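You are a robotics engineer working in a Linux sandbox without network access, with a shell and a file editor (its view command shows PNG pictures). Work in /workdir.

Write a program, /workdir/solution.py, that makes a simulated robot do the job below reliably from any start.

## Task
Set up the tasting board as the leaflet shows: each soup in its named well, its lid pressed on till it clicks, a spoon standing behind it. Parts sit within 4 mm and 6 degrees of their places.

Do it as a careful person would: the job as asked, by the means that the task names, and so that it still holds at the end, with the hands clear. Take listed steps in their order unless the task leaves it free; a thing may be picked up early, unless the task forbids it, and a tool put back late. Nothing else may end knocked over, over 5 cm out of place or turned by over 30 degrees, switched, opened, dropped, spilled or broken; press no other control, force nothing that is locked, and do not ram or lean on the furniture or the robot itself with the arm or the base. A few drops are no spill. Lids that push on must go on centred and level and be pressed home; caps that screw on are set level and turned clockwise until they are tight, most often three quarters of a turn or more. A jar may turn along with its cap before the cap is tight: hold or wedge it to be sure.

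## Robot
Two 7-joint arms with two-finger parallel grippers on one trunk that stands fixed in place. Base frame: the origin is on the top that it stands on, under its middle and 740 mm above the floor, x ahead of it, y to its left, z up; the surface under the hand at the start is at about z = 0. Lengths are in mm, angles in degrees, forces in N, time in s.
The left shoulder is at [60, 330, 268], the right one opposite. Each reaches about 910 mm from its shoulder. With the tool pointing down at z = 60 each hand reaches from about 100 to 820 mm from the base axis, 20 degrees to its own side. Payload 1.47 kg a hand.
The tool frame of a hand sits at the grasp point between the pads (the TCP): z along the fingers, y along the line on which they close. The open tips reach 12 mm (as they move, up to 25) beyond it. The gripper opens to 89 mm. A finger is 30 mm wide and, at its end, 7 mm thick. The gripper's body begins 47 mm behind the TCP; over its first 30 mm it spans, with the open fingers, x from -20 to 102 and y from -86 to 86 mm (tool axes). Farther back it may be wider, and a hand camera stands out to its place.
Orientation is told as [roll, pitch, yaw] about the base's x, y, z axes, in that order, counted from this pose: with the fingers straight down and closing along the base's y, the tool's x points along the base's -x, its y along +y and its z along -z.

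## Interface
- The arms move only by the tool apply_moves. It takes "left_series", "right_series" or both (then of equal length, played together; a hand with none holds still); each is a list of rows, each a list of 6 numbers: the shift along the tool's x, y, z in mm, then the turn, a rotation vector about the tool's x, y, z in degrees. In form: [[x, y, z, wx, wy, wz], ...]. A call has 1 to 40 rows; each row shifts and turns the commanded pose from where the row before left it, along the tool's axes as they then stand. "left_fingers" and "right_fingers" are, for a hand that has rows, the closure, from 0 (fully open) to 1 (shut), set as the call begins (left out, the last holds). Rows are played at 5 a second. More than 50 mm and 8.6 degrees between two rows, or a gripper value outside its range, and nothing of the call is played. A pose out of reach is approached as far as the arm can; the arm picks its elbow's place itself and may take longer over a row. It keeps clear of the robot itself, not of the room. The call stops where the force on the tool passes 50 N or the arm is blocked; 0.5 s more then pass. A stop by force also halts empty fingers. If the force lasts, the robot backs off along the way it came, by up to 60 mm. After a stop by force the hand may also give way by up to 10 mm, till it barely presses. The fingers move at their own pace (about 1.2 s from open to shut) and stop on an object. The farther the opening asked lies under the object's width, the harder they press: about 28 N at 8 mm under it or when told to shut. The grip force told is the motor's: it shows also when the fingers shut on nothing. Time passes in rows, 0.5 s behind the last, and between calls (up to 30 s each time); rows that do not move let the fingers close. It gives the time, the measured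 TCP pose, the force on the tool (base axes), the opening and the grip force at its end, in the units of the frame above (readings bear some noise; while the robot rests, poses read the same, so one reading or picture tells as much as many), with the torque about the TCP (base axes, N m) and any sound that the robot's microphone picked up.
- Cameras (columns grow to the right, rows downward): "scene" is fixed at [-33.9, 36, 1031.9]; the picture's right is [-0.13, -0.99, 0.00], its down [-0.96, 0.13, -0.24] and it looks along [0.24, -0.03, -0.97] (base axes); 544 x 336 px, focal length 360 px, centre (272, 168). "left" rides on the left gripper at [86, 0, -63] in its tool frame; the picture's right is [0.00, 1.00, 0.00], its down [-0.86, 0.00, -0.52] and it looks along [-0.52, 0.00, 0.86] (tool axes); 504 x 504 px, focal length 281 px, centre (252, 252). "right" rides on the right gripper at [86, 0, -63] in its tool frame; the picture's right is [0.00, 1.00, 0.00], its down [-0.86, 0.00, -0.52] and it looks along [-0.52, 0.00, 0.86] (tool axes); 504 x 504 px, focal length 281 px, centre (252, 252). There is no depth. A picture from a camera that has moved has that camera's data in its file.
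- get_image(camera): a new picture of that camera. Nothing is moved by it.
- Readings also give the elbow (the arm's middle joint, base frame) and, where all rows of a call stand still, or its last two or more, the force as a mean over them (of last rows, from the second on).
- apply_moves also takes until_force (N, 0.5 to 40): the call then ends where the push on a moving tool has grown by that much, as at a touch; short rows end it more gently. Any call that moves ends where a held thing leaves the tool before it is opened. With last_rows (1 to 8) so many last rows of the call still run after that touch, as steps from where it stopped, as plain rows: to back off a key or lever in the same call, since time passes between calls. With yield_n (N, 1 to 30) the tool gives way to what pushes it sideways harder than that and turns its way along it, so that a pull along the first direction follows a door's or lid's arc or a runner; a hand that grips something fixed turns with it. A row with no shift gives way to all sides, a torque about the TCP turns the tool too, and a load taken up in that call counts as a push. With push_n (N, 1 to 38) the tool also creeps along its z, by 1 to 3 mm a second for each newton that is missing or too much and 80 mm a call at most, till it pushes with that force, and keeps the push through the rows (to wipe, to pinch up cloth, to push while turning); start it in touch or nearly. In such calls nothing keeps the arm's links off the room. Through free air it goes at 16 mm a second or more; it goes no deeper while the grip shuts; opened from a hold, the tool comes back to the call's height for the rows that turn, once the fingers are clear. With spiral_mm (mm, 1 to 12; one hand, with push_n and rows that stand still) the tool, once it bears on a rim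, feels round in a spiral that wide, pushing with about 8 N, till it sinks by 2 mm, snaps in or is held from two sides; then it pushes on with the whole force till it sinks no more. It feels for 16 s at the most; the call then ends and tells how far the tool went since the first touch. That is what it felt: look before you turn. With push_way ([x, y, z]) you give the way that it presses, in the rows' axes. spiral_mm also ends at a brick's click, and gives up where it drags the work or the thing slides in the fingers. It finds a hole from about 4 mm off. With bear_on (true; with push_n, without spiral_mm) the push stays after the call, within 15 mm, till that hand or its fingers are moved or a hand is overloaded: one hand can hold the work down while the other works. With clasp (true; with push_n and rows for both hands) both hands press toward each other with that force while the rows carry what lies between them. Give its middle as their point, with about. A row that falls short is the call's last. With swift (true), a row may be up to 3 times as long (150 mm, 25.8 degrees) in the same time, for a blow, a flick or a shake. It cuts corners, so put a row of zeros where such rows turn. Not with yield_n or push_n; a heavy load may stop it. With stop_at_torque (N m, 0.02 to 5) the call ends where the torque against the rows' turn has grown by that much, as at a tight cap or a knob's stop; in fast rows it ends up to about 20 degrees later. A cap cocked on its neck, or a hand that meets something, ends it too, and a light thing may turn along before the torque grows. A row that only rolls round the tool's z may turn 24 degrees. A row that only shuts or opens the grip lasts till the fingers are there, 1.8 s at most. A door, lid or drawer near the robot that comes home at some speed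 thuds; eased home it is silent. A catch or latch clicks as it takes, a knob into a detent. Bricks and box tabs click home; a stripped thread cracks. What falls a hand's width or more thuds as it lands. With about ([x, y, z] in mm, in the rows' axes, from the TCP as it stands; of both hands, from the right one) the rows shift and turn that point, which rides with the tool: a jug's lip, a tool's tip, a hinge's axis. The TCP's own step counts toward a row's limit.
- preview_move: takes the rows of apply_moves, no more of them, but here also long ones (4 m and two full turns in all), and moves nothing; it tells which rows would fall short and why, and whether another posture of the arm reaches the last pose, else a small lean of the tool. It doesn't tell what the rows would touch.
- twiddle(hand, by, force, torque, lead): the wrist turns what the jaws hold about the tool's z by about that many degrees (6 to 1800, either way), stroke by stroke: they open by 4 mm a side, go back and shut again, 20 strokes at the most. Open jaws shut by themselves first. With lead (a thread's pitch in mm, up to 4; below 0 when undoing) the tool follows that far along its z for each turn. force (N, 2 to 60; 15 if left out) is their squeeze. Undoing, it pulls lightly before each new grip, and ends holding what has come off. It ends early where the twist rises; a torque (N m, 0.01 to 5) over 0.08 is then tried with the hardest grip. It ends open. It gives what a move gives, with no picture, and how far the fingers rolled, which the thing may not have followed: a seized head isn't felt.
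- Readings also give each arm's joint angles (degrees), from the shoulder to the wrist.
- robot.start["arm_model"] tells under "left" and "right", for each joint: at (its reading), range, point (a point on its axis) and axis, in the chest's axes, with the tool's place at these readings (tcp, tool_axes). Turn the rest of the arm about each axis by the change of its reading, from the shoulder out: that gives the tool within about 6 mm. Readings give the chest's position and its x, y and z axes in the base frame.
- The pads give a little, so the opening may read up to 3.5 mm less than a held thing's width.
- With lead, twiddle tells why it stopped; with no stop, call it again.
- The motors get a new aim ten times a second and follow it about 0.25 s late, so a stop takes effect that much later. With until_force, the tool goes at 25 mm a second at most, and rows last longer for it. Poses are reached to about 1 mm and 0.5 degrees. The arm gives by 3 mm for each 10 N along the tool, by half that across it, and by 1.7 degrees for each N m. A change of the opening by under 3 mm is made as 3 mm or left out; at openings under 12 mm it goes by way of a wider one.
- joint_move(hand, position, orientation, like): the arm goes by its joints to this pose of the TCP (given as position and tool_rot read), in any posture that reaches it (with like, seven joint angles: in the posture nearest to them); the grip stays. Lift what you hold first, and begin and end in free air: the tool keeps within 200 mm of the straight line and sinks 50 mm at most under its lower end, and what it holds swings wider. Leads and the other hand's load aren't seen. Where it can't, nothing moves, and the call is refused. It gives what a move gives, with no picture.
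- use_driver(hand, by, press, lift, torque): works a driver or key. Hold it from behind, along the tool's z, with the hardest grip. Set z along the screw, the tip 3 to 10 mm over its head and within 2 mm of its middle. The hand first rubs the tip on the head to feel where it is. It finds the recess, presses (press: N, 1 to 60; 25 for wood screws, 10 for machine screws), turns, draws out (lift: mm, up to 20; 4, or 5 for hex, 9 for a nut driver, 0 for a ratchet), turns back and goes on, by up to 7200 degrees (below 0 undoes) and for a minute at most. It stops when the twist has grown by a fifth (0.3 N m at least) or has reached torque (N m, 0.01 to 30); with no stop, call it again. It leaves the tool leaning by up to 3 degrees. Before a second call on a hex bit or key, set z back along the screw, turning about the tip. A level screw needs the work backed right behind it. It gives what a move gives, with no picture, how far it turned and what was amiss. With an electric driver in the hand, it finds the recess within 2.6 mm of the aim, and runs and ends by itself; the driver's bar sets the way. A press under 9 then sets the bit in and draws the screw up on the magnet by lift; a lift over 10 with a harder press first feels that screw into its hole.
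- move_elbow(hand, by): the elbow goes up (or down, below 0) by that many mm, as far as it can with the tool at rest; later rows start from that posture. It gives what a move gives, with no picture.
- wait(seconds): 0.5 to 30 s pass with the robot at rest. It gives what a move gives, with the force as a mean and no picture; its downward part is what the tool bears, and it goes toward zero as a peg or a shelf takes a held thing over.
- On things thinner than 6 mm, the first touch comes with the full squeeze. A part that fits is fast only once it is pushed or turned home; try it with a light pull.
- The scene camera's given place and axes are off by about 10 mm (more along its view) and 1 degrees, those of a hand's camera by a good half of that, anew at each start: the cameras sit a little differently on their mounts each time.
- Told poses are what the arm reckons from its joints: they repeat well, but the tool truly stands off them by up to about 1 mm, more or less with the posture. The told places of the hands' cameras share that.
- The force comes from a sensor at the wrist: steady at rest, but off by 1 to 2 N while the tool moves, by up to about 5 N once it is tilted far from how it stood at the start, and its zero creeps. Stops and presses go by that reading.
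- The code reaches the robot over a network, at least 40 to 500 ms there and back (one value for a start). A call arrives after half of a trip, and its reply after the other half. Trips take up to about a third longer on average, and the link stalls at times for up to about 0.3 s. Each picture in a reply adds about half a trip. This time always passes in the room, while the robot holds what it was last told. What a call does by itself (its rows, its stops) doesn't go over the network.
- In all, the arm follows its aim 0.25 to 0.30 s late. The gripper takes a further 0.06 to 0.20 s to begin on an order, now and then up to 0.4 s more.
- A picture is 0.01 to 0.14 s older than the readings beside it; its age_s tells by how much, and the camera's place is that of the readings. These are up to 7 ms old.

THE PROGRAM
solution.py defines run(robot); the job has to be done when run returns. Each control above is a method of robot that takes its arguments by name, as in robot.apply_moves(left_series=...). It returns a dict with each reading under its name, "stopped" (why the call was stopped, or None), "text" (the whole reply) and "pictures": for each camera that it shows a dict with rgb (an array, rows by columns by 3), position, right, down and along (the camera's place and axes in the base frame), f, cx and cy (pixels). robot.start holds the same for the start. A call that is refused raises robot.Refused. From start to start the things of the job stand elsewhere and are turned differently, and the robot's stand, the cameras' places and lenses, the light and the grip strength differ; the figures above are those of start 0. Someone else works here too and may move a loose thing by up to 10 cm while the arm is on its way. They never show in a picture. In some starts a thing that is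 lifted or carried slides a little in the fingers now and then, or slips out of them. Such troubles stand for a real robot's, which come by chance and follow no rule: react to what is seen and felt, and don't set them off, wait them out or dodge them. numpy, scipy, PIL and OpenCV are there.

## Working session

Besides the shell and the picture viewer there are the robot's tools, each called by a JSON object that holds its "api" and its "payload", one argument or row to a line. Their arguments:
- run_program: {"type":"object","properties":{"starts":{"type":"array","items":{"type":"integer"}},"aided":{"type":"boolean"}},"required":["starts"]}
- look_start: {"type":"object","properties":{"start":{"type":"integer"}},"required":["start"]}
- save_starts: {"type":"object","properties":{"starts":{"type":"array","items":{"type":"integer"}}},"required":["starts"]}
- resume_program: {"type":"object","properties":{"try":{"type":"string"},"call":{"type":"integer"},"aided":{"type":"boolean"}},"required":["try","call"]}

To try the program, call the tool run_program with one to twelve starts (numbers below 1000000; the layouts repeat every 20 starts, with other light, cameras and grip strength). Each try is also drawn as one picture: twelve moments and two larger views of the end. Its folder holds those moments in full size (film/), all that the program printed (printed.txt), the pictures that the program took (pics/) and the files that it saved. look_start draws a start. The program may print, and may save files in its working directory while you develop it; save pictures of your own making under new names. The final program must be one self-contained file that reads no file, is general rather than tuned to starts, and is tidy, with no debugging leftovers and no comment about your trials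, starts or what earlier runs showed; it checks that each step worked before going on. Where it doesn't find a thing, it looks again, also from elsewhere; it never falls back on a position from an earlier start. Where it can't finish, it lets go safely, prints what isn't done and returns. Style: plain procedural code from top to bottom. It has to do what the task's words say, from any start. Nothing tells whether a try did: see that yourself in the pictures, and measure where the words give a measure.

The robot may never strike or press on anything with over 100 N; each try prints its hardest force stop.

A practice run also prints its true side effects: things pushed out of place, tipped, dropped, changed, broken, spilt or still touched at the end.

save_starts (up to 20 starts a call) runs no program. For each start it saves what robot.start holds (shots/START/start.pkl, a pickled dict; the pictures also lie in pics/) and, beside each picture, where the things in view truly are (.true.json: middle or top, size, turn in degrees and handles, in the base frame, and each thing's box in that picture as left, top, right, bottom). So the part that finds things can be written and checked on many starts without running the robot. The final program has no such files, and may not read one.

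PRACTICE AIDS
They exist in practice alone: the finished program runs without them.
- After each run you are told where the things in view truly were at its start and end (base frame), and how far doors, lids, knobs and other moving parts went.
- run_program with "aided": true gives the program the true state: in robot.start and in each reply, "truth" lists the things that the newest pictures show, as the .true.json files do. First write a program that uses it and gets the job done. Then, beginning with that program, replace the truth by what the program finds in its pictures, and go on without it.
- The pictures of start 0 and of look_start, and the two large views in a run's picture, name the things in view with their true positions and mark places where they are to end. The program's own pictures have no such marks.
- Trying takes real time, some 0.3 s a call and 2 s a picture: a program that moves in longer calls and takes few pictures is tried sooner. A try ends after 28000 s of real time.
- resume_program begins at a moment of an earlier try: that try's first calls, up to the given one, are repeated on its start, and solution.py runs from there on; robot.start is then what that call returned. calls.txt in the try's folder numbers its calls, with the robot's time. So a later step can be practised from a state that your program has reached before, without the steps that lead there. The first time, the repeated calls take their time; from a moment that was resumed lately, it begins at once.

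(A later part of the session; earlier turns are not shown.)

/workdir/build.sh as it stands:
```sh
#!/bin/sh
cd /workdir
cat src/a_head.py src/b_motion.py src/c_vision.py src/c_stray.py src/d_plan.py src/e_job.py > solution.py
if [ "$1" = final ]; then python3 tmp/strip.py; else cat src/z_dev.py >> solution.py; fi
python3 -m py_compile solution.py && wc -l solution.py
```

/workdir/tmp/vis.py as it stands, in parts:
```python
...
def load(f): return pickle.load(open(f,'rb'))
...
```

{"api": "run_program", "payload": {
  "starts": [100,101,102,103,104,105,106,107,108,109,110,111]
}}

```text
start 100: the program ran to its end; ended at 750 s after 445 calls; force stops 0; side effects: none; picture: runs/058_start100/film.png
truly, at the start (base frame, mm): tomato soup sample middle [446.0, 288.0, 23.0], turned 51.0 degrees; corn soup sample middle [131.0, 73.0, 23.0], turned -131.0 degrees; tasting spoon middle [403.0, -268.0, 52.0], turned -96.0 degrees; tasting spoon middle [398.0, -312.0, 52.0], turned -96.0 degrees; tasting spoon middle [394.0, -356.0, 52.0], turned -96.0 degrees; tasting spoon middle [389.0, -399.0, 52.0], turned -96.0 degrees; dome lid middle [213.0, -355.0, 9.0], turned 88.0 degrees; dome lid middle [263.0, -228.0, 9.0], turned 61.0 degrees; dome lid middle [299.0, -376.0, 9.0], turned 91.0 degrees; leaflet middle [553.0, 10.0, 133.0], turned -96.0 degrees; spoon block middle [396.0, -334.0, 11.0], turned -96.0 degrees; tasting board middle [319.0, -8.0, 12.0], turned -90.0 degrees; napkin carton middle [633.0, 292.0, 58.0], turned -92.0 degrees; napkin carton middle [627.0, 352.0, 58.0], turned -88.0 degrees; spoon carton middle [633.0, -308.0, 58.0], turned -88.0 degrees; spoon carton middle [627.0, -368.0, 58.0], turned -91.0 degrees
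truly, at the end (base frame, mm): tomato soup sample middle [319.0, 113.0, 32.0], turned 50.0 degrees; split pea soup sample middle [319.0, 33.0, 32.0], turned 9.0 degrees; corn soup sample middle [318.0, -47.0, 32.0], turned 169.0 degrees; black bean soup sample middle [319.0, -128.0, 32.0], turned 80.0 degrees; tasting spoon middle [369.0, 112.0, 55.0], turned -89.0 degrees; tasting spoon middle [369.0, 33.0, 55.0], turned -90.0 degrees; tasting spoon middle [368.0, -47.0, 55.0], turned -90.0 degrees; tasting spoon middle [368.0, -128.0, 55.0], turned -90.0 degrees; dome lid middle [319.0, -128.0, 57.0], turned 112.0 degrees; dome lid middle [318.0, -47.0, 57.0], turned 140.0 degrees; dome lid middle [319.0, 113.0, 57.0], turned 62.0 degrees; dome lid middle [319.0, 33.0, 57.0], turned 76.0 degrees; tasting board middle [319.0, -8.0, 12.0], turned -90.0 degrees; leaflet middle [553.0, 10.0, 133.0], turned -96.0 degrees; napkin carton middle [627.0, 412.0, 58.0], turned -92.0 degrees; napkin carton middle [627.0, 352.0, 58.0], turned -88.0 degrees

start 101: the program ran to its end; ended at 756 s after 391 calls; force stops 0; side effects: none; picture: runs/058_start101/film.png
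truly, at the start (base frame, mm): tomato soup sample middle [275.0, 66.0, 23.0], turned -79.0 degrees; split pea soup sample middle [253.0, 165.0, 23.0], turned 76.0 degrees; corn soup sample middle [534.0, 266.0, 23.0], turned -172.0 degrees; black bean soup sample middle [389.0, 441.0, 23.0], turned 91.0 degrees; tasting spoon middle [483.0, -247.0, 52.0], turned -89.0 degrees; tasting spoon middle [484.0, -291.0, 52.0], turned -89.0 degrees; tasting spoon middle [485.0, -335.0, 52.0], turned -89.0 degrees; tasting spoon middle [485.0, -379.0, 52.0], turned -89.0 degrees; dome lid middle [191.0, -149.0, 9.0], turned 54.0 degrees; dome lid middle [242.0, -271.0, 9.0], turned 144.0 degrees; dome lid middle [359.0, -233.0, 9.0], turned -65.0 degrees; dome lid middle [387.0, -367.0, 9.0], turned 106.0 degrees; spoon block middle [484.0, -313.0, 11.0], turned -89.0 degrees; tasting board middle [419.0, -8.0, 12.0], turned -90.0 degrees; leaflet middle [637.0, -26.0, 133.0], turned -91.0 degrees; spoon carton middle [733.0, -308.0, 58.0], turned -88.0 degrees
truly, at the end (base frame, mm): tomato soup sample middle [419.0, 113.0, 32.0], turned -34.0 degrees; split pea soup sample middle [419.0, 33.0, 32.0], turned 76.0 degrees; corn soup sample middle [419.0, -47.0, 32.0], turned -172.0 degrees; black bean soup sample middle [419.0, -127.0, 32.0], turned 91.0 degrees; tasting spoon middle [468.0, 112.0, 55.0], turned -92.0 degrees; tasting spoon middle [469.0, 32.0, 55.0], turned -89.0 degrees; tasting spoon middle [468.0, -47.0, 55.0], turned -90.0 degrees; tasting spoon middle [468.0, -128.0, 55.0], turned -90.0 degrees; dome lid middle [419.0, 33.0, 57.0], turned 84.0 degrees; dome lid middle [419.0, -127.0, 57.0], turned 175.0 degrees; dome lid middle [419.0, 113.0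, 57.0], turned -66.0 degrees; dome lid middle [419.0, -47.0, 57.0], turned 151.0 degrees; tasting board middle [419.0, -8.0, 12.0], turned -90.0 degrees; leaflet middle [637.0, -26.0, 133.0], turned -91.0 degrees; spoon block middle [484.0, -313.0, 11.0], turned -89.0 degrees

start 102: the program ran to its end; ended at 498 s after 327 calls; force stops 0; side effects: none; picture: runs/058_start102/film.png
truly, at the start (base frame, mm): tomato soup sample middle [380.0, 260.0, 23.0], turned 103.0 degrees; split pea soup sample middle [150.0, 219.0, 23.0], turned -95.0 degrees; black bean soup sample middle [257.0, 243.0, 23.0], turned -71.0 degrees; tasting spoon middle [452.0, -209.0, 52.0], turned -67.0 degrees; tasting spoon middle [469.0, -249.0, 52.0], turned -67.0 degrees; tasting spoon middle [486.0, -290.0, 52.0], turned -67.0 degrees; tasting spoon middle [503.0, -331.0, 52.0], turned -67.0 degrees; dome lid middle [262.0, -264.0, 9.0], turned 62.0 degrees; dome lid middle [356.0, -210.0, 9.0], turned 70.0 degrees; dome lid middle [370.0, -341.0, 9.0], turned 62.0 degrees; leaflet middle [618.0, 53.0, 133.0], turned -92.0 degrees; tasting board middle [369.0, 42.0, 12.0], turned -90.0 degrees; spoon block middle [478.0, -270.0, 11.0], turned -67.0 degrees; napkin carton middle [683.0, 342.0, 58.0], turned -92.0 degrees; spoon carton middle [683.0, -258.0, 58.0], turned -88.0 degrees; spoon carton middle [677.0, -318.0, 58.0], turned -91.0 degrees
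truly, at the end (base frame, mm): tomato soup sample middle [368.0, 163.0, 32.0], turned 102.0 degrees; split pea soup sample middle [368.0, 83.0, 32.0], turned -96.0 degrees; corn soup sample middle [368.0, 2.0, 32.0], turned -82.0 degrees; black bean soup sample middle [369.0, -77.0, 32.0], turned -70.0 degrees; tasting spoon middle [418.0, 162.0, 55.0], turned -90.0 degrees; tasting spoon middle [418.0, 82.0, 55.0], turned -90.0 degrees; tasting spoon middle [418.0, 2.0, 55.0], turned -90.0 degrees; tasting spoon middle [417.0, -76.0, 55.0], turned -91.0 degrees; dome lid middle [368.0, 163.0, 57.0], turned -84.0 degrees; dome lid middle [369.0, -77.0, 57.0], turned 104.0 degrees; dome lid middle [368.0, 2.0, 57.0], turned 23.0 degrees; dome lid middle [368.0, 83.0, 57.0], turned 63.0 degrees; tasting board middle [369.0, 42.0, 12.0], turned -90.0 degrees; leaflet middle [618.0, 53.0, 133.0], turned -92.0 degrees; napkin carton middle [677.0, 462.0, 58.0], turned -92.0 degrees; napkin carton middle [677.0, 402.0, 58.0], turned -88.0 degrees

start 103: the program ran to its end; ended at 489 s after 340 calls; force stops 0; side effects: none; picture: runs/058_start103/film.png
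truly, at the start (base frame, mm): tomato soup sample middle [228.0, 227.0, 23.0], turned -166.0 degrees; split pea soup sample middle [287.0, 447.0, 23.0], turned 64.0 degrees; corn soup sample middle [116.0, 27.0, 23.0], turned -105.0 degrees; black bean soup sample middle [403.0, 298.0, 23.0], turned 107.0 degrees; tasting spoon middle [393.0, -218.0, 52.0], turned -84.0 degrees; tasting spoon middle [397.0, -262.0, 52.0], turned -84.0 degrees; tasting spoon middle [402.0, -305.0, 52.0], turned -84.0 degrees; tasting spoon middle [406.0, -349.0, 52.0], turned -84.0 degrees; dome lid middle [144.0, -143.0, 9.0], turned 76.0 degrees; dome lid middle [109.0, -225.0, 9.0], turned 81.0 degrees; dome lid middle [289.0, -231.0, 9.0], turned 83.0 degrees; dome lid middle [269.0, -349.0, 9.0], turned 65.0 degrees; spoon block middle [399.0, -283.0, 11.0], turned -84.0 degrees; leaflet middle [582.0, -6.0, 133.0], turned -89.0 degrees; spoon carton middle [633.0, -308.0, 58.0], turned -88.0 degrees; tasting board middle [319.0, -8.0, 12.0], turned -90.0 degrees
truly, at the end (base frame, mm): tomato soup sample middle [319.0, 113.0, 32.0], turned -166.0 degrees; split pea soup sample middle [318.0, 33.0, 32.0], turned 64.0 degrees; corn soup sample middle [319.0, -47.0, 32.0], turned -166.0 degrees; black bean soup sample middle [318.0, -128.0, 32.0], turned 109.0 degrees; tasting spoon middle [368.0, 32.0, 55.0], turned -90.0 degrees; tasting spoon middle [368.0, -48.0, 55.0], turned -89.0 degrees; tasting spoon middle [367.0, -128.0, 55.0], turned -90.0 degrees; tasting spoon middle [367.0, 115.0, 55.0], turned -88.0 degrees; dome lid middle [318.0, 33.0, 57.0], turned 79.0 degrees; dome lid middle [318.0, -128.0, 57.0], turned 86.0 degrees; dome lid middle [319.0, 113.0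, 57.0], turned 81.0 degrees; dome lid middle [319.0, -47.0, 57.0], turned 64.0 degrees; tasting board middle [319.0, -8.0, 12.0], turned -90.0 degrees; leaflet middle [582.0, -6.0, 133.0], turned -89.0 degrees; napkin carton middle [627.0, 412.0, 58.0], turned -92.0 degrees; napkin carton middle [627.0, 352.0, 58.0], turned -88.0 degrees

start 104: the program ran to its end; ended at 1622 s after 840 calls; force stops 0; side effects: none; picture: runs/058_start104/film.png
truly, at the start (base frame, mm): tomato soup sample middle [551.0, 342.0, 23.0], turned 120.0 degrees; split pea soup sample middle [381.0, 390.0, 23.0], turned -42.0 degrees; corn soup sample middle [242.0, 290.0, 23.0], turned 140.0 degrees; black bean soup sample middle [265.0, 153.0, 23.0], turned 93.0 degrees; tasting spoon middle [486.0, -220.0, 52.0], turned -85.0 degrees; tasting spoon middle [490.0, -264.0, 52.0], turned -85.0 degrees; tasting spoon middle [493.0, -308.0, 52.0], turned -85.0 degrees; tasting spoon middle [497.0, -351.0, 52.0], turned -85.0 degrees; dome lid middle [268.0, -110.0, 9.0], turned -156.0 degrees; dome lid middle [196.0, -195.0, 9.0], turned 86.0 degrees; dome lid middle [338.0, -212.0, 9.0], turned -107.0 degrees; dome lid middle [387.0, -332.0, 9.0], turned 73.0 degrees; tasting board middle [419.0, 42.0, 12.0], turned -90.0 degrees; spoon block middle [492.0, -286.0, 11.0], turned -85.0 degrees; leaflet middle [656.0, 22.0, 133.0], turned -97.0 degrees
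truly, at the end (base frame, mm): tomato soup sample middle [419.0, 163.0, 32.0], turned 121.0 degrees; split pea soup sample middle [418.0, 83.0, 32.0], turned -43.0 degrees; corn soup sample middle [418.0, 3.0, 32.0], turned 125.0 degrees; black bean soup sample middle [418.0, -77.0, 32.0], turned 94.0 degrees; tasting spoon middle [468.0, 163.0, 55.0], turned -89.0 degrees; tasting spoon middle [469.0, 81.0, 55.0], turned -90.0 degrees; tasting spoon middle [468.0, 2.0, 55.0], turned -90.0 degrees; tasting spoon middle [468.0, -77.0, 55.0], turned -90.0 degrees; dome lid middle [418.0, -77.0, 57.0], turned -147.0 degrees; dome lid middle [418.0, 3.0, 57.0], turned 115.0 degrees; dome lid middle [419.0, 163.0, 57.0], turned -94.0 degrees; dome lid middle [418.0, 83.0, 57.0], turned 73.0 degrees; tasting board middle [419.0, 42.0, 12.0], turned -90.0 degrees; leaflet middle [656.0, 22.0, 133.0], turned -97.0 degrees; spoon block middle [492.0, -286.0, 11.0], turned -85.0 degrees

start 105: the program ran to its end; ended at 548 s after 312 calls; force stops 0; side effects: none; picture: runs/058_start105/film.png
truly, at the start (base frame, mm): tomato soup sample middle [268.0, 285.0, 23.0], turned 123.0 degrees; split pea soup sample middle [447.0, 307.0, 23.0], turned 159.0 degrees; corn soup sample middle [422.0, 444.0, 23.0], turned 9.0 degrees; black bean soup sample middle [280.0, 382.0, 23.0], turned -34.0 degrees; tasting spoon middle [428.0, -200.0, 52.0], turned -84.0 degrees; tasting spoon middle [433.0, -243.0, 52.0], turned -84.0 degrees; tasting spoon middle [438.0, -287.0, 52.0], turned -84.0 degrees; tasting spoon middle [443.0, -331.0, 52.0], turned -84.0 degrees; dome lid middle [233.0, -108.0, 9.0], turned 77.0 degrees; dome lid middle [180.0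, -285.0, 9.0], turned 76.0 degrees; dome lid middle [342.0, -205.0, 9.0], turned 116.0 degrees; dome lid middle [321.0, -307.0, 9.0], turned 72.0 degrees; spoon block middle [435.0, -265.0, 11.0], turned -84.0 degrees; leaflet middle [611.0, 27.0, 133.0], turned -94.0 degrees; spoon carton middle [683.0, -258.0, 58.0], turned -88.0 degrees; tasting board middle [369.0, 42.0, 12.0], turned -90.0 degrees
truly, at the end (base frame, mm): tomato soup sample middle [369.0, 163.0, 32.0], turned -176.0 degrees; split pea soup sample middle [368.0, 82.0, 32.0], turned 159.0 degrees; corn soup sample middle [368.0, 3.0, 32.0], turned 8.0 degrees; black bean soup sample middle [368.0, -77.0, 32.0], turned -48.0 degrees; tasting spoon middle [418.0, 162.0, 55.0], turned -89.0 degrees; tasting spoon middle [418.0, 82.0, 55.0], turned -89.0 degrees; tasting spoon middle [418.0, 2.0, 55.0], turned -90.0 degrees; tasting spoon middle [418.0, -78.0, 55.0], turned -90.0 degrees; dome lid middle [368.0, 82.0, 57.0], turned 16.0 degrees; dome lid middle [368.0, -77.0, 57.0], turned 120.0 degrees; dome lid middle [368.0, 3.0, 57.0], turned 55.0 degrees; dome lid middle [369.0, 163.0, 57.0], turned 72.0 degrees; tasting board middle [369.0, 43.0, 12.0], turned -90.0 degrees; leaflet middle [611.0, 27.0, 133.0], turned -94.0 degrees; spoon block middle [435.0, -265.0, 11.0], turned -84.0 degrees; napkin carton middle [677.0, 462.0, 58.0], turned -92.0 degrees

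start 106: the program ran to its end; ended at 518 s after 362 calls; force stops 0; side effects: none; picture: runs/058_start106/film.png
truly, at the start (base frame, mm): tomato soup sample middle [446.0, 307.0, 23.0], turned -106.0 degrees; split pea soup sample middle [212.0, 187.0, 23.0], turned 127.0 degrees; corn soup sample middle [310.0, 271.0, 23.0], turned 78.0 degrees; black bean soup sample middle [523.0, 197.0, 23.0], turned -88.0 degrees; tasting spoon middle [529.0, -161.0, 52.0], turned -91.0 degrees; tasting spoon middle [529.0, -205.0, 52.0], turned -91.0 degrees; tasting spoon middle [528.0, -249.0, 52.0], turned -91.0 degrees; tasting spoon middle [527.0, -293.0, 52.0], turned -91.0 degrees; dome lid middle [244.0, -129.0, 9.0], turned 73.0 degrees; dome lid middle [188.0, -242.0, 9.0], turned -94.0 degrees; dome lid middle [393.0, -125.0, 9.0], turned 69.0 degrees; dome lid middle [365.0, -217.0, 9.0], turned 65.0 degrees; spoon block middle [528.0, -227.0, 11.0], turned -91.0 degrees; tasting board middle [419.0, 92.0, 12.0], turned -90.0 degrees; spoon carton middle [733.0, -208.0, 58.0], turned -88.0 degrees; leaflet middle [674.0, 87.0, 133.0], turned -93.0 degrees
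truly, at the end (base frame, mm): tomato soup sample middle [418.0, 213.0, 32.0], turned -45.0 degrees; split pea soup sample middle [419.0, 133.0, 32.0], turned 127.0 degrees; corn soup sample middle [418.0, 53.0, 32.0], turned 79.0 degrees; black bean soup sample middle [419.0, -27.0, 32.0], turned -133.0 degrees; tasting spoon middle [467.0, 213.0, 55.0], turned -90.0 degrees; tasting spoon middle [468.0, 130.0, 55.0], turned -90.0 degrees; tasting spoon middle [468.0, 53.0, 55.0], turned -89.0 degrees; tasting spoon middle [467.0, -28.0, 55.0], turned -90.0 degrees; dome lid middle [418.0, 53.0, 57.0], turned 72.0 degrees; dome lid middle [419.0, -27.0, 57.0], turned -47.0 degrees; dome lid middle [419.0, 133.0, 57.0], turned 70.0 degrees; dome lid middle [418.0, 213.0, 57.0], turned 65.0 degrees; tasting board middle [419.0, 93.0, 12.0], turned -90.0 degrees; leaflet middle [674.0, 87.0, 133.0], turned -93.0 degrees; spoon block middle [528.0, -227.0, 11.0], turned -91.0 degrees

start 107: the program ran to its end; ended at 505 s after 347 calls; force stops 0; side effects: none; picture: runs/058_start107/film.png
truly, at the start (base frame, mm): split pea soup sample middle [202.0, -17.0, 23.0], turned -46.0 degrees; corn soup sample middle [360.0, 258.0, 23.0], turned -37.0 degrees; black bean soup sample middle [455.0, 291.0, 23.0], turned 171.0 degrees; tasting spoon middle [504.0, -210.0, 52.0], turned -85.0 degrees; tasting spoon middle [508.0, -254.0, 52.0], turned -85.0 degrees; tasting spoon middle [512.0, -297.0, 52.0], turned -85.0 degrees; tasting spoon middle [516.0, -341.0, 52.0], turned -85.0 degrees; dome lid middle [277.0, -171.0, 9.0], turned 71.0 degrees; dome lid middle [284.0, -274.0, 9.0], turned 69.0 degrees; dome lid middle [401.0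, -270.0, 9.0], turned 87.0 degrees; dome lid middle [369.0, -376.0, 9.0], turned 159.0 degrees; tasting board middle [419.0, -8.0, 12.0], turned -90.0 degrees; leaflet middle [663.0, -24.0, 133.0], turned -92.0 degrees; spoon block middle [510.0, -275.0, 11.0], turned -85.0 degrees; napkin carton middle [733.0, 292.0, 58.0], turned -92.0 degrees; napkin carton middle [727.0, 352.0, 58.0], turned -88.0 degrees
truly, at the end (base frame, mm): tomato soup sample middle [418.0, 113.0, 32.0], turned -33.0 degrees; split pea soup sample middle [418.0, 33.0, 32.0], turned -46.0 degrees; corn soup sample middle [418.0, -47.0, 32.0], turned -37.0 degrees; black bean soup sample middle [419.0, -127.0, 32.0], turned 171.0 degrees; tasting spoon middle [468.0, 112.0, 55.0], turned -90.0 degrees; tasting spoon middle [469.0, 32.0, 55.0], turned -90.0 degrees; tasting spoon middle [468.0, -48.0, 55.0], turned -90.0 degrees; tasting spoon middle [468.0, -127.0, 55.0], turned -90.0 degrees; dome lid middle [418.0, 33.0, 57.0], turned 27.0 degrees; dome lid middle [419.0, -127.0, 57.0], turned 100.0 degrees; dome lid middle [418.0, -47.0, 57.0], turned 42.0 degrees; dome lid middle [418.0, 113.0, 57.0], turned 163.0 degrees; tasting board middle [419.0, -8.0, 12.0], turned -90.0 degrees; leaflet middle [663.0, -24.0, 133.0], turned -92.0 degrees; spoon block middle [510.0, -275.0, 11.0], turned -85.0 degrees

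start 108: the program ran to its end; ended at 479 s after 310 calls; force stops 0; side effects: none; picture: runs/058_start108/film.png
truly, at the start (base frame, mm): tomato soup sample middle [219.0, 148.0, 23.0], turned -96.0 degrees; split pea soup sample middle [279.0, 486.0, 23.0], turned 144.0 degrees; corn soup sample middle [357.0, 335.0, 23.0], turned -116.0 degrees; black bean soup sample middle [195.0, 238.0, 23.0], turned -28.0 degrees; tasting spoon middle [636.0, -140.0, 52.0], turned -115.0 degrees; tasting spoon middle [618.0, -180.0, 52.0], turned -115.0 degrees; tasting spoon middle [600.0, -220.0, 52.0], turned -115.0 degrees; tasting spoon middle [582.0, -260.0, 52.0], turned -115.0 degrees; dome lid middle [195.0, -90.0, 9.0], turned 74.0 degrees; dome lid middle [196.0, -174.0, 9.0], turned 78.0 degrees; dome lid middle [432.0, -131.0, 9.0], turned 126.0 degrees; dome lid middle [324.0, -257.0, 9.0], turned 12.0 degrees; spoon block middle [609.0, -200.0, 11.0], turned -115.0 degrees; leaflet middle [616.0, 133.0, 133.0], turned -89.0 degrees; tasting board middle [419.0, 92.0, 12.0], turned -90.0 degrees; spoon carton middle [733.0, -208.0, 58.0], turned -88.0 degrees
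truly, at the end (base frame, mm): tomato soup sample middle [418.0, 212.0, 32.0], turned -49.0 degrees; split pea soup sample middle [419.0, 133.0, 32.0], turned 145.0 degrees; corn soup sample middle [418.0, 52.0, 32.0], turned -116.0 degrees; black bean soup sample middle [419.0, -27.0, 32.0], turned -27.0 degrees; tasting spoon middle [468.0, -27.0, 55.0], turned -90.0 degrees; tasting spoon middle [468.0, 52.0, 55.0], turned -90.0 degrees; tasting spoon middle [468.0, 132.0, 55.0], turned -90.0 degrees; tasting spoon middle [468.0, 215.0, 55.0], turned -90.0 degrees; dome lid middle [419.0, 133.0, 57.0], turned 74.0 degrees; dome lid middle [419.0, -27.0, 57.0], turned 107.0 degrees; dome lid middle [418.0, 52.0, 57.0], turned 128.0 degrees; dome lid middle [418.0, 212.0, 57.0], turned 2.0 degrees; tasting board middle [419.0, 92.0, 12.0], turned -90.0 degrees; leaflet middle [618.0, 139.0, 133.0], turned -88.0 degrees; spoon block middle [609.0, -200.0, 11.0], turned -115.0 degrees

start 109: the program ran to its end; ended at 464 s after 336 calls; force stops 0; side effects: none; picture: runs/058_start109/film.png
truly, at the start (base frame, mm): tomato soup sample middle [250.0, 74.0, 23.0], turned 83.0 degrees; split pea soup sample middle [502.0, 487.0, 23.0], turned 153.0 degrees; corn soup sample middle [217.0, 337.0, 23.0], turned -101.0 degrees; black bean soup sample middle [372.0, 348.0, 23.0], turned -134.0 degrees; tasting spoon middle [501.0, -120.0, 52.0], turned -100.0 degrees; tasting spoon middle [493.0, -163.0, 52.0], turned -100.0 degrees; tasting spoon middle [485.0, -206.0, 52.0], turned -100.0 degrees; tasting spoon middle [477.0, -249.0, 52.0], turned -100.0 degrees; dome lid middle [233.0, -73.0, 9.0], turned 118.0 degrees; dome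 lid middle [269.0, -194.0, 9.0], turned 92.0 degrees; dome lid middle [378.0, -144.0, 9.0], turned 97.0 degrees; dome lid middle [369.0, -272.0, 9.0], turned 75.0 degrees; spoon block middle [489.0, -185.0, 11.0], turned -100.0 degrees; tasting board middle [419.0, 92.0, 12.0], turned -90.0 degrees; leaflet middle [645.0, 104.0, 133.0], turned -91.0 degrees; spoon carton middle [733.0, -208.0, 58.0], turned -88.0 degrees
truly, at the end (base frame, mm): tomato soup sample middle [419.0, 213.0, 32.0], turned 97.0 degrees; split pea soup sample middle [418.0, 133.0, 32.0], turned 153.0 degrees; corn soup sample middle [418.0, 53.0, 32.0], turned -100.0 degrees; black bean soup sample middle [418.0, -27.0, 32.0], turned -134.0 degrees; tasting spoon middle [468.0, 213.0, 55.0], turned -88.0 degrees; tasting spoon middle [469.0, 133.0, 55.0], turned -89.0 degrees; tasting spoon middle [468.0, 53.0, 55.0], turned -88.0 degrees; tasting spoon middle [468.0, -27.0, 55.0], turned -89.0 degrees; dome lid middle [419.0, 213.0, 57.0], turned 118.0 degrees; dome lid middle [418.0, 133.0, 57.0], turned 91.0 degrees; dome lid middle [418.0, 53.0, 57.0], turned 97.0 degrees; dome lid middle [418.0, -27.0, 57.0], turned 29.0 degrees; tasting board middle [419.0, 92.0, 12.0], turned -90.0 degrees; leaflet middle [645.0, 104.0, 133.0], turned -91.0 degrees; spoon block middle [489.0, -185.0, 11.0], turned -100.0 degrees

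start 110: the program ran to its end; ended at 512 s after 330 calls; force stops 0; side effects: none; picture: runs/058_start110/film.png
truly, at the start (base frame, mm): corn soup sample middle [130.0, 207.0, 23.0], turned -89.0 degrees; black bean soup sample middle [223.0, 299.0, 23.0], turned -40.0 degrees; tasting spoon middle [492.0, -234.0, 52.0], turned -80.0 degrees; tasting spoon middle [499.0, -277.0, 52.0], turned -80.0 degrees; tasting spoon middle [506.0, -321.0, 52.0], turned -80.0 degrees; tasting spoon middle [514.0, -364.0, 52.0], turned -80.0 degrees; dome lid middle [238.0, -239.0, 9.0], turned 112.0 degrees; dome lid middle [169.0, -329.0, 9.0], turned 103.0 degrees; dome lid middle [392.0, -260.0, 9.0], turned 77.0 degrees; dome lid middle [303.0, -373.0, 9.0], turned 58.0 degrees; tasting board middle [369.0, -8.0, 12.0], turned -90.0 degrees; leaflet middle [600.0, 21.0, 133.0], turned -88.0 degrees; spoon block middle [503.0, -299.0, 11.0], turned -80.0 degrees; spoon carton middle [683.0, -308.0, 58.0], turned -88.0 degrees; spoon carton middle [677.0, -368.0, 58.0], turned -91.0 degrees; spoon carton middle [677.0, -428.0, 58.0], turned -89.0 degrees
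truly, at the end (base frame, mm): tomato soup sample middle [368.0, 113.0, 32.0], turned -100.0 degrees; split pea soup sample middle [368.0, 33.0, 32.0], turned 85.0 degrees; corn soup sample middle [369.0, -47.0, 32.0], turned -88.0 degrees; black bean soup sample middle [369.0, -127.0, 32.0], turned -39.0 degrees; tasting spoon middle [418.0, -128.0, 55.0], turned -90.0 degrees; tasting spoon middle [418.0, -47.0, 55.0], turned -90.0 degrees; tasting spoon middle [417.0, 32.0, 55.0], turned -90.0 degrees; tasting spoon middle [418.0, 112.0, 55.0], turned -90.0 degrees; dome lid middle [369.0, -47.0, 57.0], turned 141.0 degrees; dome lid middle [369.0, -127.0, 57.0], turned 161.0 degrees; dome lid middle [368.0, 33.0, 57.0], turned 78.0 degrees; dome lid middle [368.0, 113.0, 57.0], turned 58.0 degrees; tasting board middle [369.0, -8.0, 12.0], turned -90.0 degrees; leaflet middle [600.0, 21.0, 133.0], turned -88.0 degrees; spoon block middle [503.0, -299.0, 11.0], turned -80.0 degrees; napkin carton middle [677.0, 412.0, 58.0], turned -92.0 degrees

start 111: the program ran to its end; ended at 503 s after 337 calls; force stops 0; side effects: none; picture: runs/058_start111/film.png
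truly, at the start (base frame, mm): tomato soup sample middle [369.0, 309.0, 23.0], turned -120.0 degrees; split pea soup sample middle [438.0, 214.0, 23.0], turned 39.0 degrees; corn soup sample middle [474.0, 310.0, 23.0], turned -52.0 degrees; black bean soup sample middle [237.0, 184.0, 23.0], turned 179.0 degrees; tasting spoon middle [472.0, -263.0, 52.0], turned -53.0 degrees; tasting spoon middle [498.0, -298.0, 52.0], turned -53.0 degrees; tasting spoon middle [525.0, -333.0, 52.0], turned -53.0 degrees; tasting spoon middle [551.0, -368.0, 52.0], turned -53.0 degrees; dome lid middle [244.0, -178.0, 9.0], turned 54.0 degrees; dome lid middle [204.0, -327.0, 9.0], turned 74.0 degrees; dome lid middle [343.0, -233.0, 9.0], turned -150.0 degrees; dome lid middle [360.0, -351.0, 9.0], turned 76.0 degrees; leaflet middle [607.0, 20.0, 133.0], turned -93.0 degrees; spoon block middle [511.0, -316.0, 11.0], turned -53.0 degrees; tasting board middle [419.0, -8.0, 12.0], turned -90.0 degrees; napkin carton middle [733.0, 292.0, 58.0], turned -92.0 degrees
truly, at the end (base frame, mm): tomato soup sample middle [419.0, 113.0, 32.0], turned -119.0 degrees; split pea soup sample middle [419.0, 33.0, 32.0], turned 39.0 degrees; corn soup sample middle [419.0, -47.0, 32.0], turned -52.0 degrees; black bean soup sample middle [418.0, -128.0, 32.0], turned 180.0 degrees; tasting spoon middle [469.0, 113.0, 55.0], turned -90.0 degrees; tasting spoon middle [468.0, 33.0, 55.0], turned -89.0 degrees; tasting spoon middle [468.0, -47.0, 55.0], turned -91.0 degrees; tasting spoon middle [469.0, -128.0, 55.0], turned -89.0 degrees; dome lid middle [419.0, 113.0, 57.0], turned 54.0 degrees; dome lid middle [418.0, -128.0, 57.0], turned 119.0 degrees; dome lid middle [419.0,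 -47.0, 57.0], turned -150.0 degrees; dome lid middle [419.0, 33.0, 57.0], turned 75.0 degrees; leaflet middle [607.0, 20.0, 133.0], turned -93.0 degrees; tasting board middle [419.0, -8.0, 12.0], turned -90.0 degrees; spoon block middle [511.0, -316.0, 11.0], turned -53.0 degrees
```

```bash
cd /workdir && wc -c runs/058_*/printed.txt; ls runs/058_start104/pics | wc -l; head -5 runs/058_start104/calls.txt; ls runs/058_start104/pics | head -8; cat runs/058_start104/pics/$(ls runs/058_start104/pics | grep json | sed -n 20p); cat tmp/h2.py
```

```text
0 runs/058_start100/printed.txt
0 runs/058_start101/printed.txt
0 runs/058_start102/printed.txt
0 runs/058_start103/printed.txt
0 runs/058_start104/printed.txt
0 runs/058_start105/printed.txt
0 runs/058_start106/printed.txt
0 runs/058_start107/printed.txt
0 runs/058_start108/printed.txt
0 runs/058_start109/printed.txt
0 runs/058_start110/printed.txt
0 runs/058_start111/printed.txt
0 total
428
1 2.8 s joint_move
2 4.8 s apply_moves
3 5.1 s get_image
4 7.4 s joint_move
5 9.6 s apply_moves
000_left.json
000_left.png
000_right.json
000_right.png
000_scene.json
000_scene.png
003_right.json
003_right.png
{"position": [635.8, 340.7, 160.6], "right": [-0.0008, -1.0, -0.0021], "down": [-0.8544, -0.0005, 0.5197], "along": [-0.5197, 0.0023, -0.8544], "f": 280.6, "cx": 252.0, "cy": 252.0, "age_s": 0.115}from off import *
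import sys
ims=[]
for f in sys.argv[2:]:
    v=lv('/workdir/runs/'+f+'.pkl');ims.append(np.ascontiguousarray(v['rgb'].astype(np.uint8)[::-1,::-1,::-1]))
sheet(ims,int(sys.argv[1]))
```

View /workdir/runs/058_start104/film.png

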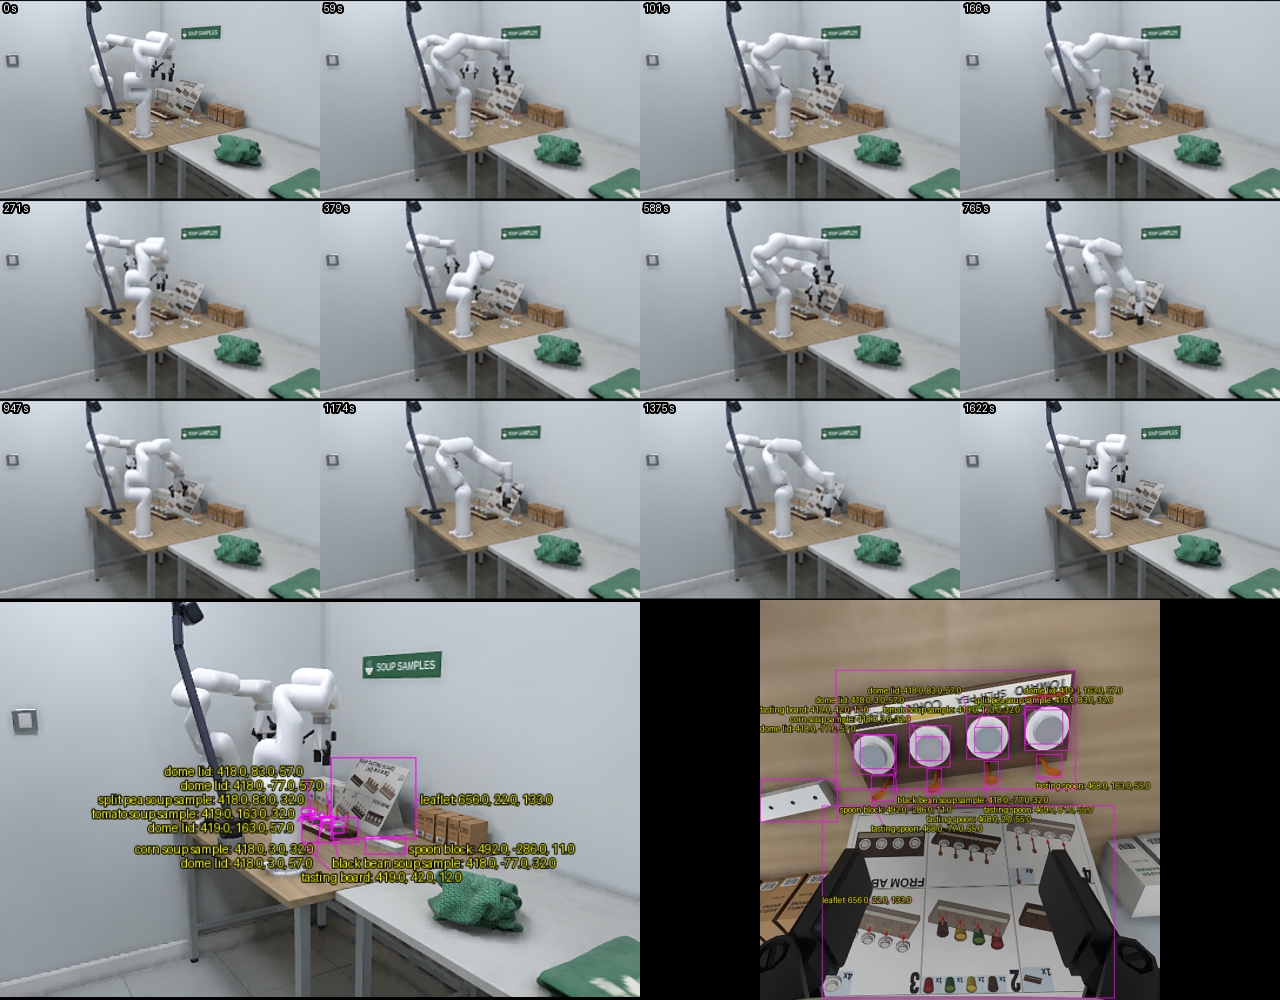

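```bash
cd /workdir && cat > tmp/trail.py <<'E'
import sys,glob,json,numpy as np,os
d=sys.argv[1]
times=[float(l.split()[1]) for l in open(d+'/calls.txt') if 'get_image' in l]
fs=sorted(f for f in glob.glob(d+'/pics/*.json') if not os.path.basename(f).startswith('000'))
out=[]
for f,t in zip(fs,times):
    j=json.load(open(f)); r,dn,al=(np.array(j[k]) for k in('right','down','along'))
    X=-0.857*dn-0.515*al; Z=-0.515*dn+0.857*al
    p=np.array(j['position'])-86*X+63*Z
    out.append(f"{os.path.basename(f)[:5]} {t:.0f}s ({p[0]:.0f},{p[1]:.0f},{p[2]:.0f})y{np.degrees(np.arctan2(-r[0],r[1]))%360-180:.0f}")
a,b=(int(x) for x in sys.argv[2:4]) if len(sys.argv)>2 else (0,9999)
print(' | '.join(o for o,t in zip(out,times) if a<=t<=b))
E
python3 tmp/trail.py runs/058_start104 330 1700
```

```text
207_l 335s (415,-78,91)y-120 | 214_l 343s (416,-78,114)y-120 | 219_r 355s (252,154,88)y105 | 223_r 360s (337,-211,88)y60 | 225_r 363s (337,-211,68)y60 | 233_r 379s (417,164,122)y75 | 239_r 387s (418,162,116)y75 | 250_r 405s (386,-331,87)y90 | 252_r 408s (387,-331,66)y90 | 260_r 424s (418,84,119)y90 | 266_r 432s (418,84,117)y90 | 277_r 449s (197,-191,91)y45 | 279_r 451s (197,-191,71)y45 | 286_r 466s (419,7,124)y75 | 293_r 473s (419,9,117)y75 | 295_r 475s (418,5,117)y75 | 304_r 489s (245,-153,89)y60 | 306_r 491s (245,-153,68)y60 | 314_r 503s (417,-77,120)y75 | 320_r 511s (418,-74,116)y75 | 328_r 523s (485,-218,134)y94 | 330_r 525s (485,-218,114)y95 | 341_r 544s (417,44,220)y171 | 345_l 551s (468,163,180)y-147 | 347_l 555s (467,163,181)y-62 | 350_l 559s (467,163,180)y23 | 352_l 563s (467,162,180)y102 | 354_l 570s (491,-51,179)y84 | 356_l 574s (491,-51,180)y4 | 358_l 578s (491,-51,180)y-82 | 360_l 583s (491,-51,180)y-166 | 363_l 588s (491,-56,135)y-167 | 365_l 592s (491,-56,135)y-82 | 367_l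 597s (491,-57,135)y3 | 369_l 601s (491,-57,135)y83 | 388_r 644s (417,43,220)y-79 | 390_r 648s (377,-301,181)y-119 | 393_r 652s (377,-300,181)y-40 | 395_r 656s (377,-300,180)y45 | 397_r 660s (377,-300,180)y130 | 399_r 665s (374,-247,135)y140 | 401_r 669s (374,-246,136)y55 | 403_r 673s (374,-246,136)y-30 | 405_r 677s (375,-247,135)y-110 | 426_r 720s (417,43,219)y171 | 428_r 723s (345,-339,180)y123 | 431_r 728s (345,-339,181)y38 | 433_r 732s (345,-340,180)y-47 | 435_r 736s (345,-339,181)y-127 | 437_r 740s (344,-336,135)y-127 | 439_r 744s (344,-336,135)y-46 | 441_r 748s (344,-336,135)y39 | 443_r 752s (344,-336,135)y124 | 464_r 794s (417,44,220)y-79 | 466_r 798s (380,-359,180)y-130 | 468_r 802s (381,-359,180)y-50 | 471_r 806s (380,-359,180)y35 | 473_r 810s (380,-359,180)y119 | 475_r 816s (377,-359,136)y119 | 477_r 820s (378,-359,135)y35 | 479_r 824s (377,-360,135)y-50 | 481_r 828s (377,-359,135)y-131 | 500_l 871s (489,177,102)y40 | 503_l 875s (478,177,79)y40 | 511_l 885s (479,178,80)y40 | 520_l 897s (489,179,121)y40 | 525_r 907s (489,-263,133)y94 | 527_r 909s (489,-262,113)y95 | 537_r 927s (417,43,220)y171 | 539_r 930s (467,83,179)y171 | 541_r 934s (467,83,180)y85 | 543_r 938s (468,83,180)y1 | 545_r 942s (467,83,180)y-79 | 548_r 948s (491,-101,180)y-97 | 550_r 952s (491,-101,180)y-17 | 552_r 956s (491,-101,180)y68 | 554_r 961s (491,-101,180)y153 | 556_r 965s (491,-109,134)y152 | 558_r 970s (491,-109,134)y67 | 560_r 974s (491,-109,135)y-18 | 562_r 978s (491,-109,135)y-98 | 581_r 1021s (418,43,221)y171 | 583_r 1025s (345,-360,180)y119 | 585_r 1029s (345,-359,180)y34 | 587_r 1033s (345,-359,181)y-51 | 589_r 1037s (345,-359,181)y-131 | 591_r 1042s (345,-359,135)y-131 | 593_r 1046s (346,-359,136)y-51 | 595_r 1050s (345,-359,135)y34 | 598_r 1054s (345,-359,135)y119 | 618_r 1093s (417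,44,220)y171 | 620_r 1096s (380,-339,180)y123 | 622_r 1100s (380,-339,179)y38 | 624_r 1105s (380,-340,180)y-47 | 626_r 1108s (380,-340,180)y-127 | 629_r 1113s (379,-334,135)y-126 | 631_r 1117s (379,-335,135)y-46 | 633_r 1121s (380,-334,135)y39 | 635_r 1125s (380,-335,134)y124 | 655_r 1167s (417,43,220)y-79 | 657_r 1171s (379,-360,180)y-130 | 660_r 1175s (380,-360,180)y-51 | 662_r 1179s (380,-360,180)y35 | 664_r 1183s (380,-360,180)y120 | 666_r 1188s (387,-345,135)y122 | 668_r 1192s (388,-345,135)y37 | 670_r 1196s (387,-346,135)y-48 | 672_r 1200s (387,-345,135)y-128 | 692_r 1243s (416,43,220)y171 | 694_r 1247s (345,-360,180)y119 | 696_r 1251s (345,-360,180)y34 | 698_r 1255s (345,-360,180)y-51 | 700_r 1259s (345,-360,180)y-131 | 702_r 1264s (345,-360,135)y-131 | 704_r 1268s (344,-360,135)y-51 | 706_r 1272s (345,-360,135)y34 | 708_r 1276s (344,-360,135)y119 | 729_r 1315s (416,44,219)y171 | 731_r 1319s (379,-339,179)y123 | 733_r 1323s (380,-340,180)y38 | 735_r 1327s (380,-339,180)y-47 | 737_r 1331s (380,-339,180)y-127 | 739_r 1336s (378,-336,135)y-126 | 741_r 1340s (378,-336,135)y-46 | 743_r 1344s (379,-336,135)y39 | 745_r 1348s (379,-336,134)y124 | 766_r 1389s (417,43,220)y-79 | 768_r 1393s (380,-360,180)y-130 | 770_r 1397s (381,-360,181)y-51 | 772_r 1401s (380,-360,181)y35 | 774_r 1405s (380,-359,180)y119 | 776_r 1410s (378,-360,136)y120 | 778_r 1414s (378,-359,136)y35 | 780_r 1418s (378,-360,136)y-50 | 782_r 1422s (378,-360,135)y-131 | 800_l 1461s (480,60,100)y-60 | 803_l 1465s (470,61,79)y-60 | 811_l 1476s (481,60,121)y-60 | 816_r 1485s (493,-306,134)y95 | 818_r 1487s (494,-306,114)y95 | 825_r 1502s (467,3,121)y90 | 829_r 1508s (459,4,96)y90 | 837_r 1519s (468,4,137)y90 | 840_r 1523s (497,-350,135)y95 | 843_r 1526s (498,-349,115)y95 | 850_r 1539s (468,-76,120)y90 | 854_r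 1544s (459,-76,96)y90 | 862_r 1555s (468,-75,138)y90 | 864_r 1558s (468,83,150)y90 | 874_r 1577s (468,83,150)y90 | 876_r 1579s (468,3,150)y90 | 886_r 1599s (468,2,150)y90 | 888_r 1601s (468,-77,150)y90 | 890_r 1603s (468,-158,150)y90 | 893_r 1606s (468,83,150)y90 | 895_r 1609s (468,2,150)y90 | 897_r 1611s (468,-77,150)y90 | 899_r 1614s (468,-158,150)y90 | 903_r 1621s (417,44,290)y171
```

```bash
cd /workdir && ./build.sh && for s in 100 101 108; do echo "== $s"; python3 tmp/trail.py runs/058_start$s | tr '|' '\n' | grep -c ",18[01])\|,179)"; done; python3 tmp/trail.py runs/058_start108 300 500
```

```text
1597 solution.py
== 100
4
== 101
4
== 108
0
221_r 302s (417,-28,121)y75 | 228_r 308s (419,-27,117)y75 | 230_r 310s (418,-30,116)y75 | 239_r 326s (582,-261,135)y-114 | 241_r 328s (583,-261,114)y-114 | 249_r 344s (467,213,119)y-90 | 253_r 348s (460,211,96)y-90 | 261_r 358s (468,211,138)y-90 | 265_r 366s (603,-221,134)y66 | 267_r 368s (602,-221,114)y66 | 274_r 382s (468,133,119)y90 | 279_r 386s (459,132,95)y90 | 287_r 397s (469,131,137)y90 | 290_r 402s (620,-181,134)y65 | 292_r 403s (620,-180,114)y65 | 300_r 416s (469,53,120)y90 | 304_r 420s (460,51,96)y90 | 313_r 430s (469,51,138)y90 | 316_r 435s (638,-141,134)y65 | 318_r 437s (638,-142,113)y65 | 325_r 447s (469,-29,119)y90 | 329_r 452s (460,-30,95)y90 | 338_r 462s (469,-30,138)y90 | 340_r 465s (469,131,150)y90 | 342_r 466s (470,51,149)y90 | 344_r 469s (469,-29,150)y90 | 346_r 471s (470,-109,150)y90 | 351_r 479s (417,91,290)y175
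```

{"api": "run_program", "payload": {
  "starts": [104,108],
  "aided": true
}}

```text
start 104: the program ran to its end; ended at 556 s after 339 calls; force stops 0; side effects: none; picture: runs/059_start104/film.png
truly, at the start (base frame, mm): tomato soup sample middle [551.0, 342.0, 23.0], turned 120.0 degrees; split pea soup sample middle [381.0, 390.0, 23.0], turned -42.0 degrees; corn soup sample middle [242.0, 290.0, 23.0], turned 140.0 degrees; black bean soup sample middle [265.0, 153.0, 23.0], turned 93.0 degrees; tasting spoon middle [486.0, -220.0, 52.0], turned -85.0 degrees; tasting spoon middle [490.0, -264.0, 52.0], turned -85.0 degrees; tasting spoon middle [493.0, -308.0, 52.0], turned -85.0 degrees; tasting spoon middle [497.0, -351.0, 52.0], turned -85.0 degrees; dome lid middle [268.0, -110.0, 9.0], turned -156.0 degrees; dome lid middle [196.0, -195.0, 9.0], turned 86.0 degrees; dome lid middle [338.0, -212.0, 9.0], turned -107.0 degrees; dome lid middle [387.0, -332.0, 9.0], turned 73.0 degrees; tasting board middle [419.0, 42.0, 12.0], turned -90.0 degrees; spoon block middle [492.0, -286.0, 11.0], turned -85.0 degrees; leaflet middle [656.0, 22.0, 133.0], turned -97.0 degrees
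truly, at the end (base frame, mm): tomato soup sample middle [419.0, 163.0, 32.0], turned 126.0 degrees; split pea soup sample middle [418.0, 83.0, 32.0], turned -42.0 degrees; corn soup sample middle [418.0, 3.0, 32.0], turned 124.0 degrees; black bean soup sample middle [418.0, -77.0, 32.0], turned 93.0 degrees; tasting spoon middle [467.0, 162.0, 55.0], turned -90.0 degrees; tasting spoon middle [468.0, 83.0, 55.0], turned -90.0 degrees; tasting spoon middle [468.0, 3.0, 55.0], turned -90.0 degrees; tasting spoon middle [468.0, -78.0, 55.0], turned -90.0 degrees; dome lid middle [418.0, 83.0, 57.0], turned 173.0 degrees; dome lid middle [418.0, -77.0, 57.0], turned 83.0 degrees; dome lid middle [419.0, 163.0, 57.0], turned -93.0 degrees; dome lid middle [418.0, 3.0, 57.0], turned 79.0 degrees; tasting board middle [419.0, 42.0, 12.0], turned -90.0 degrees; leaflet middle [656.0, 22.0, 133.0], turned -97.0 degrees; spoon block middle [492.0, -286.0, 11.0], turned -85.0 degrees
elbow 312 done 12 {}

start 108: the program ran to its end; ended at 506 s after 330 calls; force stops 0; side effects: none; picture: runs/059_start108/film.png
truly, at the start (base frame, mm): tomato soup sample middle [219.0, 148.0, 23.0], turned -96.0 degrees; split pea soup sample middle [279.0, 486.0, 23.0], turned 144.0 degrees; corn soup sample middle [357.0, 335.0, 23.0], turned -116.0 degrees; black bean soup sample middle [195.0, 238.0, 23.0], turned -28.0 degrees; tasting spoon middle [636.0, -140.0, 52.0], turned -115.0 degrees; tasting spoon middle [618.0, -180.0, 52.0], turned -115.0 degrees; tasting spoon middle [600.0, -220.0, 52.0], turned -115.0 degrees; tasting spoon middle [582.0, -260.0, 52.0], turned -115.0 degrees; dome lid middle [195.0, -90.0, 9.0], turned 74.0 degrees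; dome lid middle [196.0, -174.0, 9.0], turned 78.0 degrees; dome lid middle [432.0, -131.0, 9.0], turned 126.0 degrees; dome lid middle [324.0, -257.0, 9.0], turned 12.0 degrees; spoon block middle [609.0, -200.0, 11.0], turned -115.0 degrees; leaflet middle [616.0, 133.0, 133.0], turned -89.0 degrees; tasting board middle [419.0, 92.0, 12.0], turned -90.0 degrees; spoon carton middle [733.0, -208.0, 58.0], turned -88.0 degrees
truly, at the end (base frame, mm): tomato soup sample middle [419.0, 213.0, 32.0], turned -51.0 degrees; split pea soup sample middle [419.0, 133.0, 32.0], turned 145.0 degrees; corn soup sample middle [418.0, 53.0, 32.0], turned -115.0 degrees; black bean soup sample middle [418.0, -27.0, 32.0], turned -27.0 degrees; tasting spoon middle [468.0, -27.0, 55.0], turned -90.0 degrees; tasting spoon middle [468.0, 52.0, 55.0], turned -90.0 degrees; tasting spoon middle [468.0, 131.0, 55.0], turned -90.0 degrees; tasting spoon middle [468.0, 215.0, 55.0], turned -90.0 degrees; dome lid middle [419.0, 213.0, 57.0], turned 74.0 degrees; dome lid middle [418.0, -27.0, 57.0], turned 107.0 degrees; dome lid middle [418.0, 53.0, 57.0], turned 127.0 degrees; dome lid middle [419.0, 133.0, 57.0], turned 13.0 degrees; tasting board middle [419.0, 93.0, 12.0], turned -90.0 degrees; leaflet middle [618.0, 139.0, 133.0], turned -88.0 degrees; spoon block middle [609.0, -200.0, 11.0], turned -115.0 degrees
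elbow 251 done 12 {}
```

```bash
cd /workdir/tmp && python3 - <<'E'
import pickle,glob
last=None
for f in sorted(glob.glob('/workdir/runs/059_start108/[lr]*.pkl'),key=lambda f:int(f[-7:-4])):
    d=pickle.load(open(f,'rb'))
    L=[t for t in d['truth'] or [] if t['name']=='leaflet']
    if L and (L[0]['centre'],L[0]['yaw'])!=last:
        last=(L[0]['centre'],L[0]['yaw']); print(f[-8:],last,d['tag'],L[0].get('size'), 'prev seen',prev if 'prev' in dir() else None)
    if L: prev=f[-8:]
print(d['world']['leaflet'])
E
grep -n "leant\|something outside\|passed its" ../runs/059_start108/log.txt | cut -c1-250
```

```text
r003.pkl ([616.0, 133.0, 133.0], -89.0) ('meet_board', 'right') [420.0, 193.0, 265.0] prev seen None
r289.pkl ([618.0, 139.0, 133.0], -88.0) ('deliver', 'right', 'spoon', -120) [420.0, 193.0, 265.0] prev seen r277.pkl
[520.18288481 129.70395213   0.           0.           2.        ]
```

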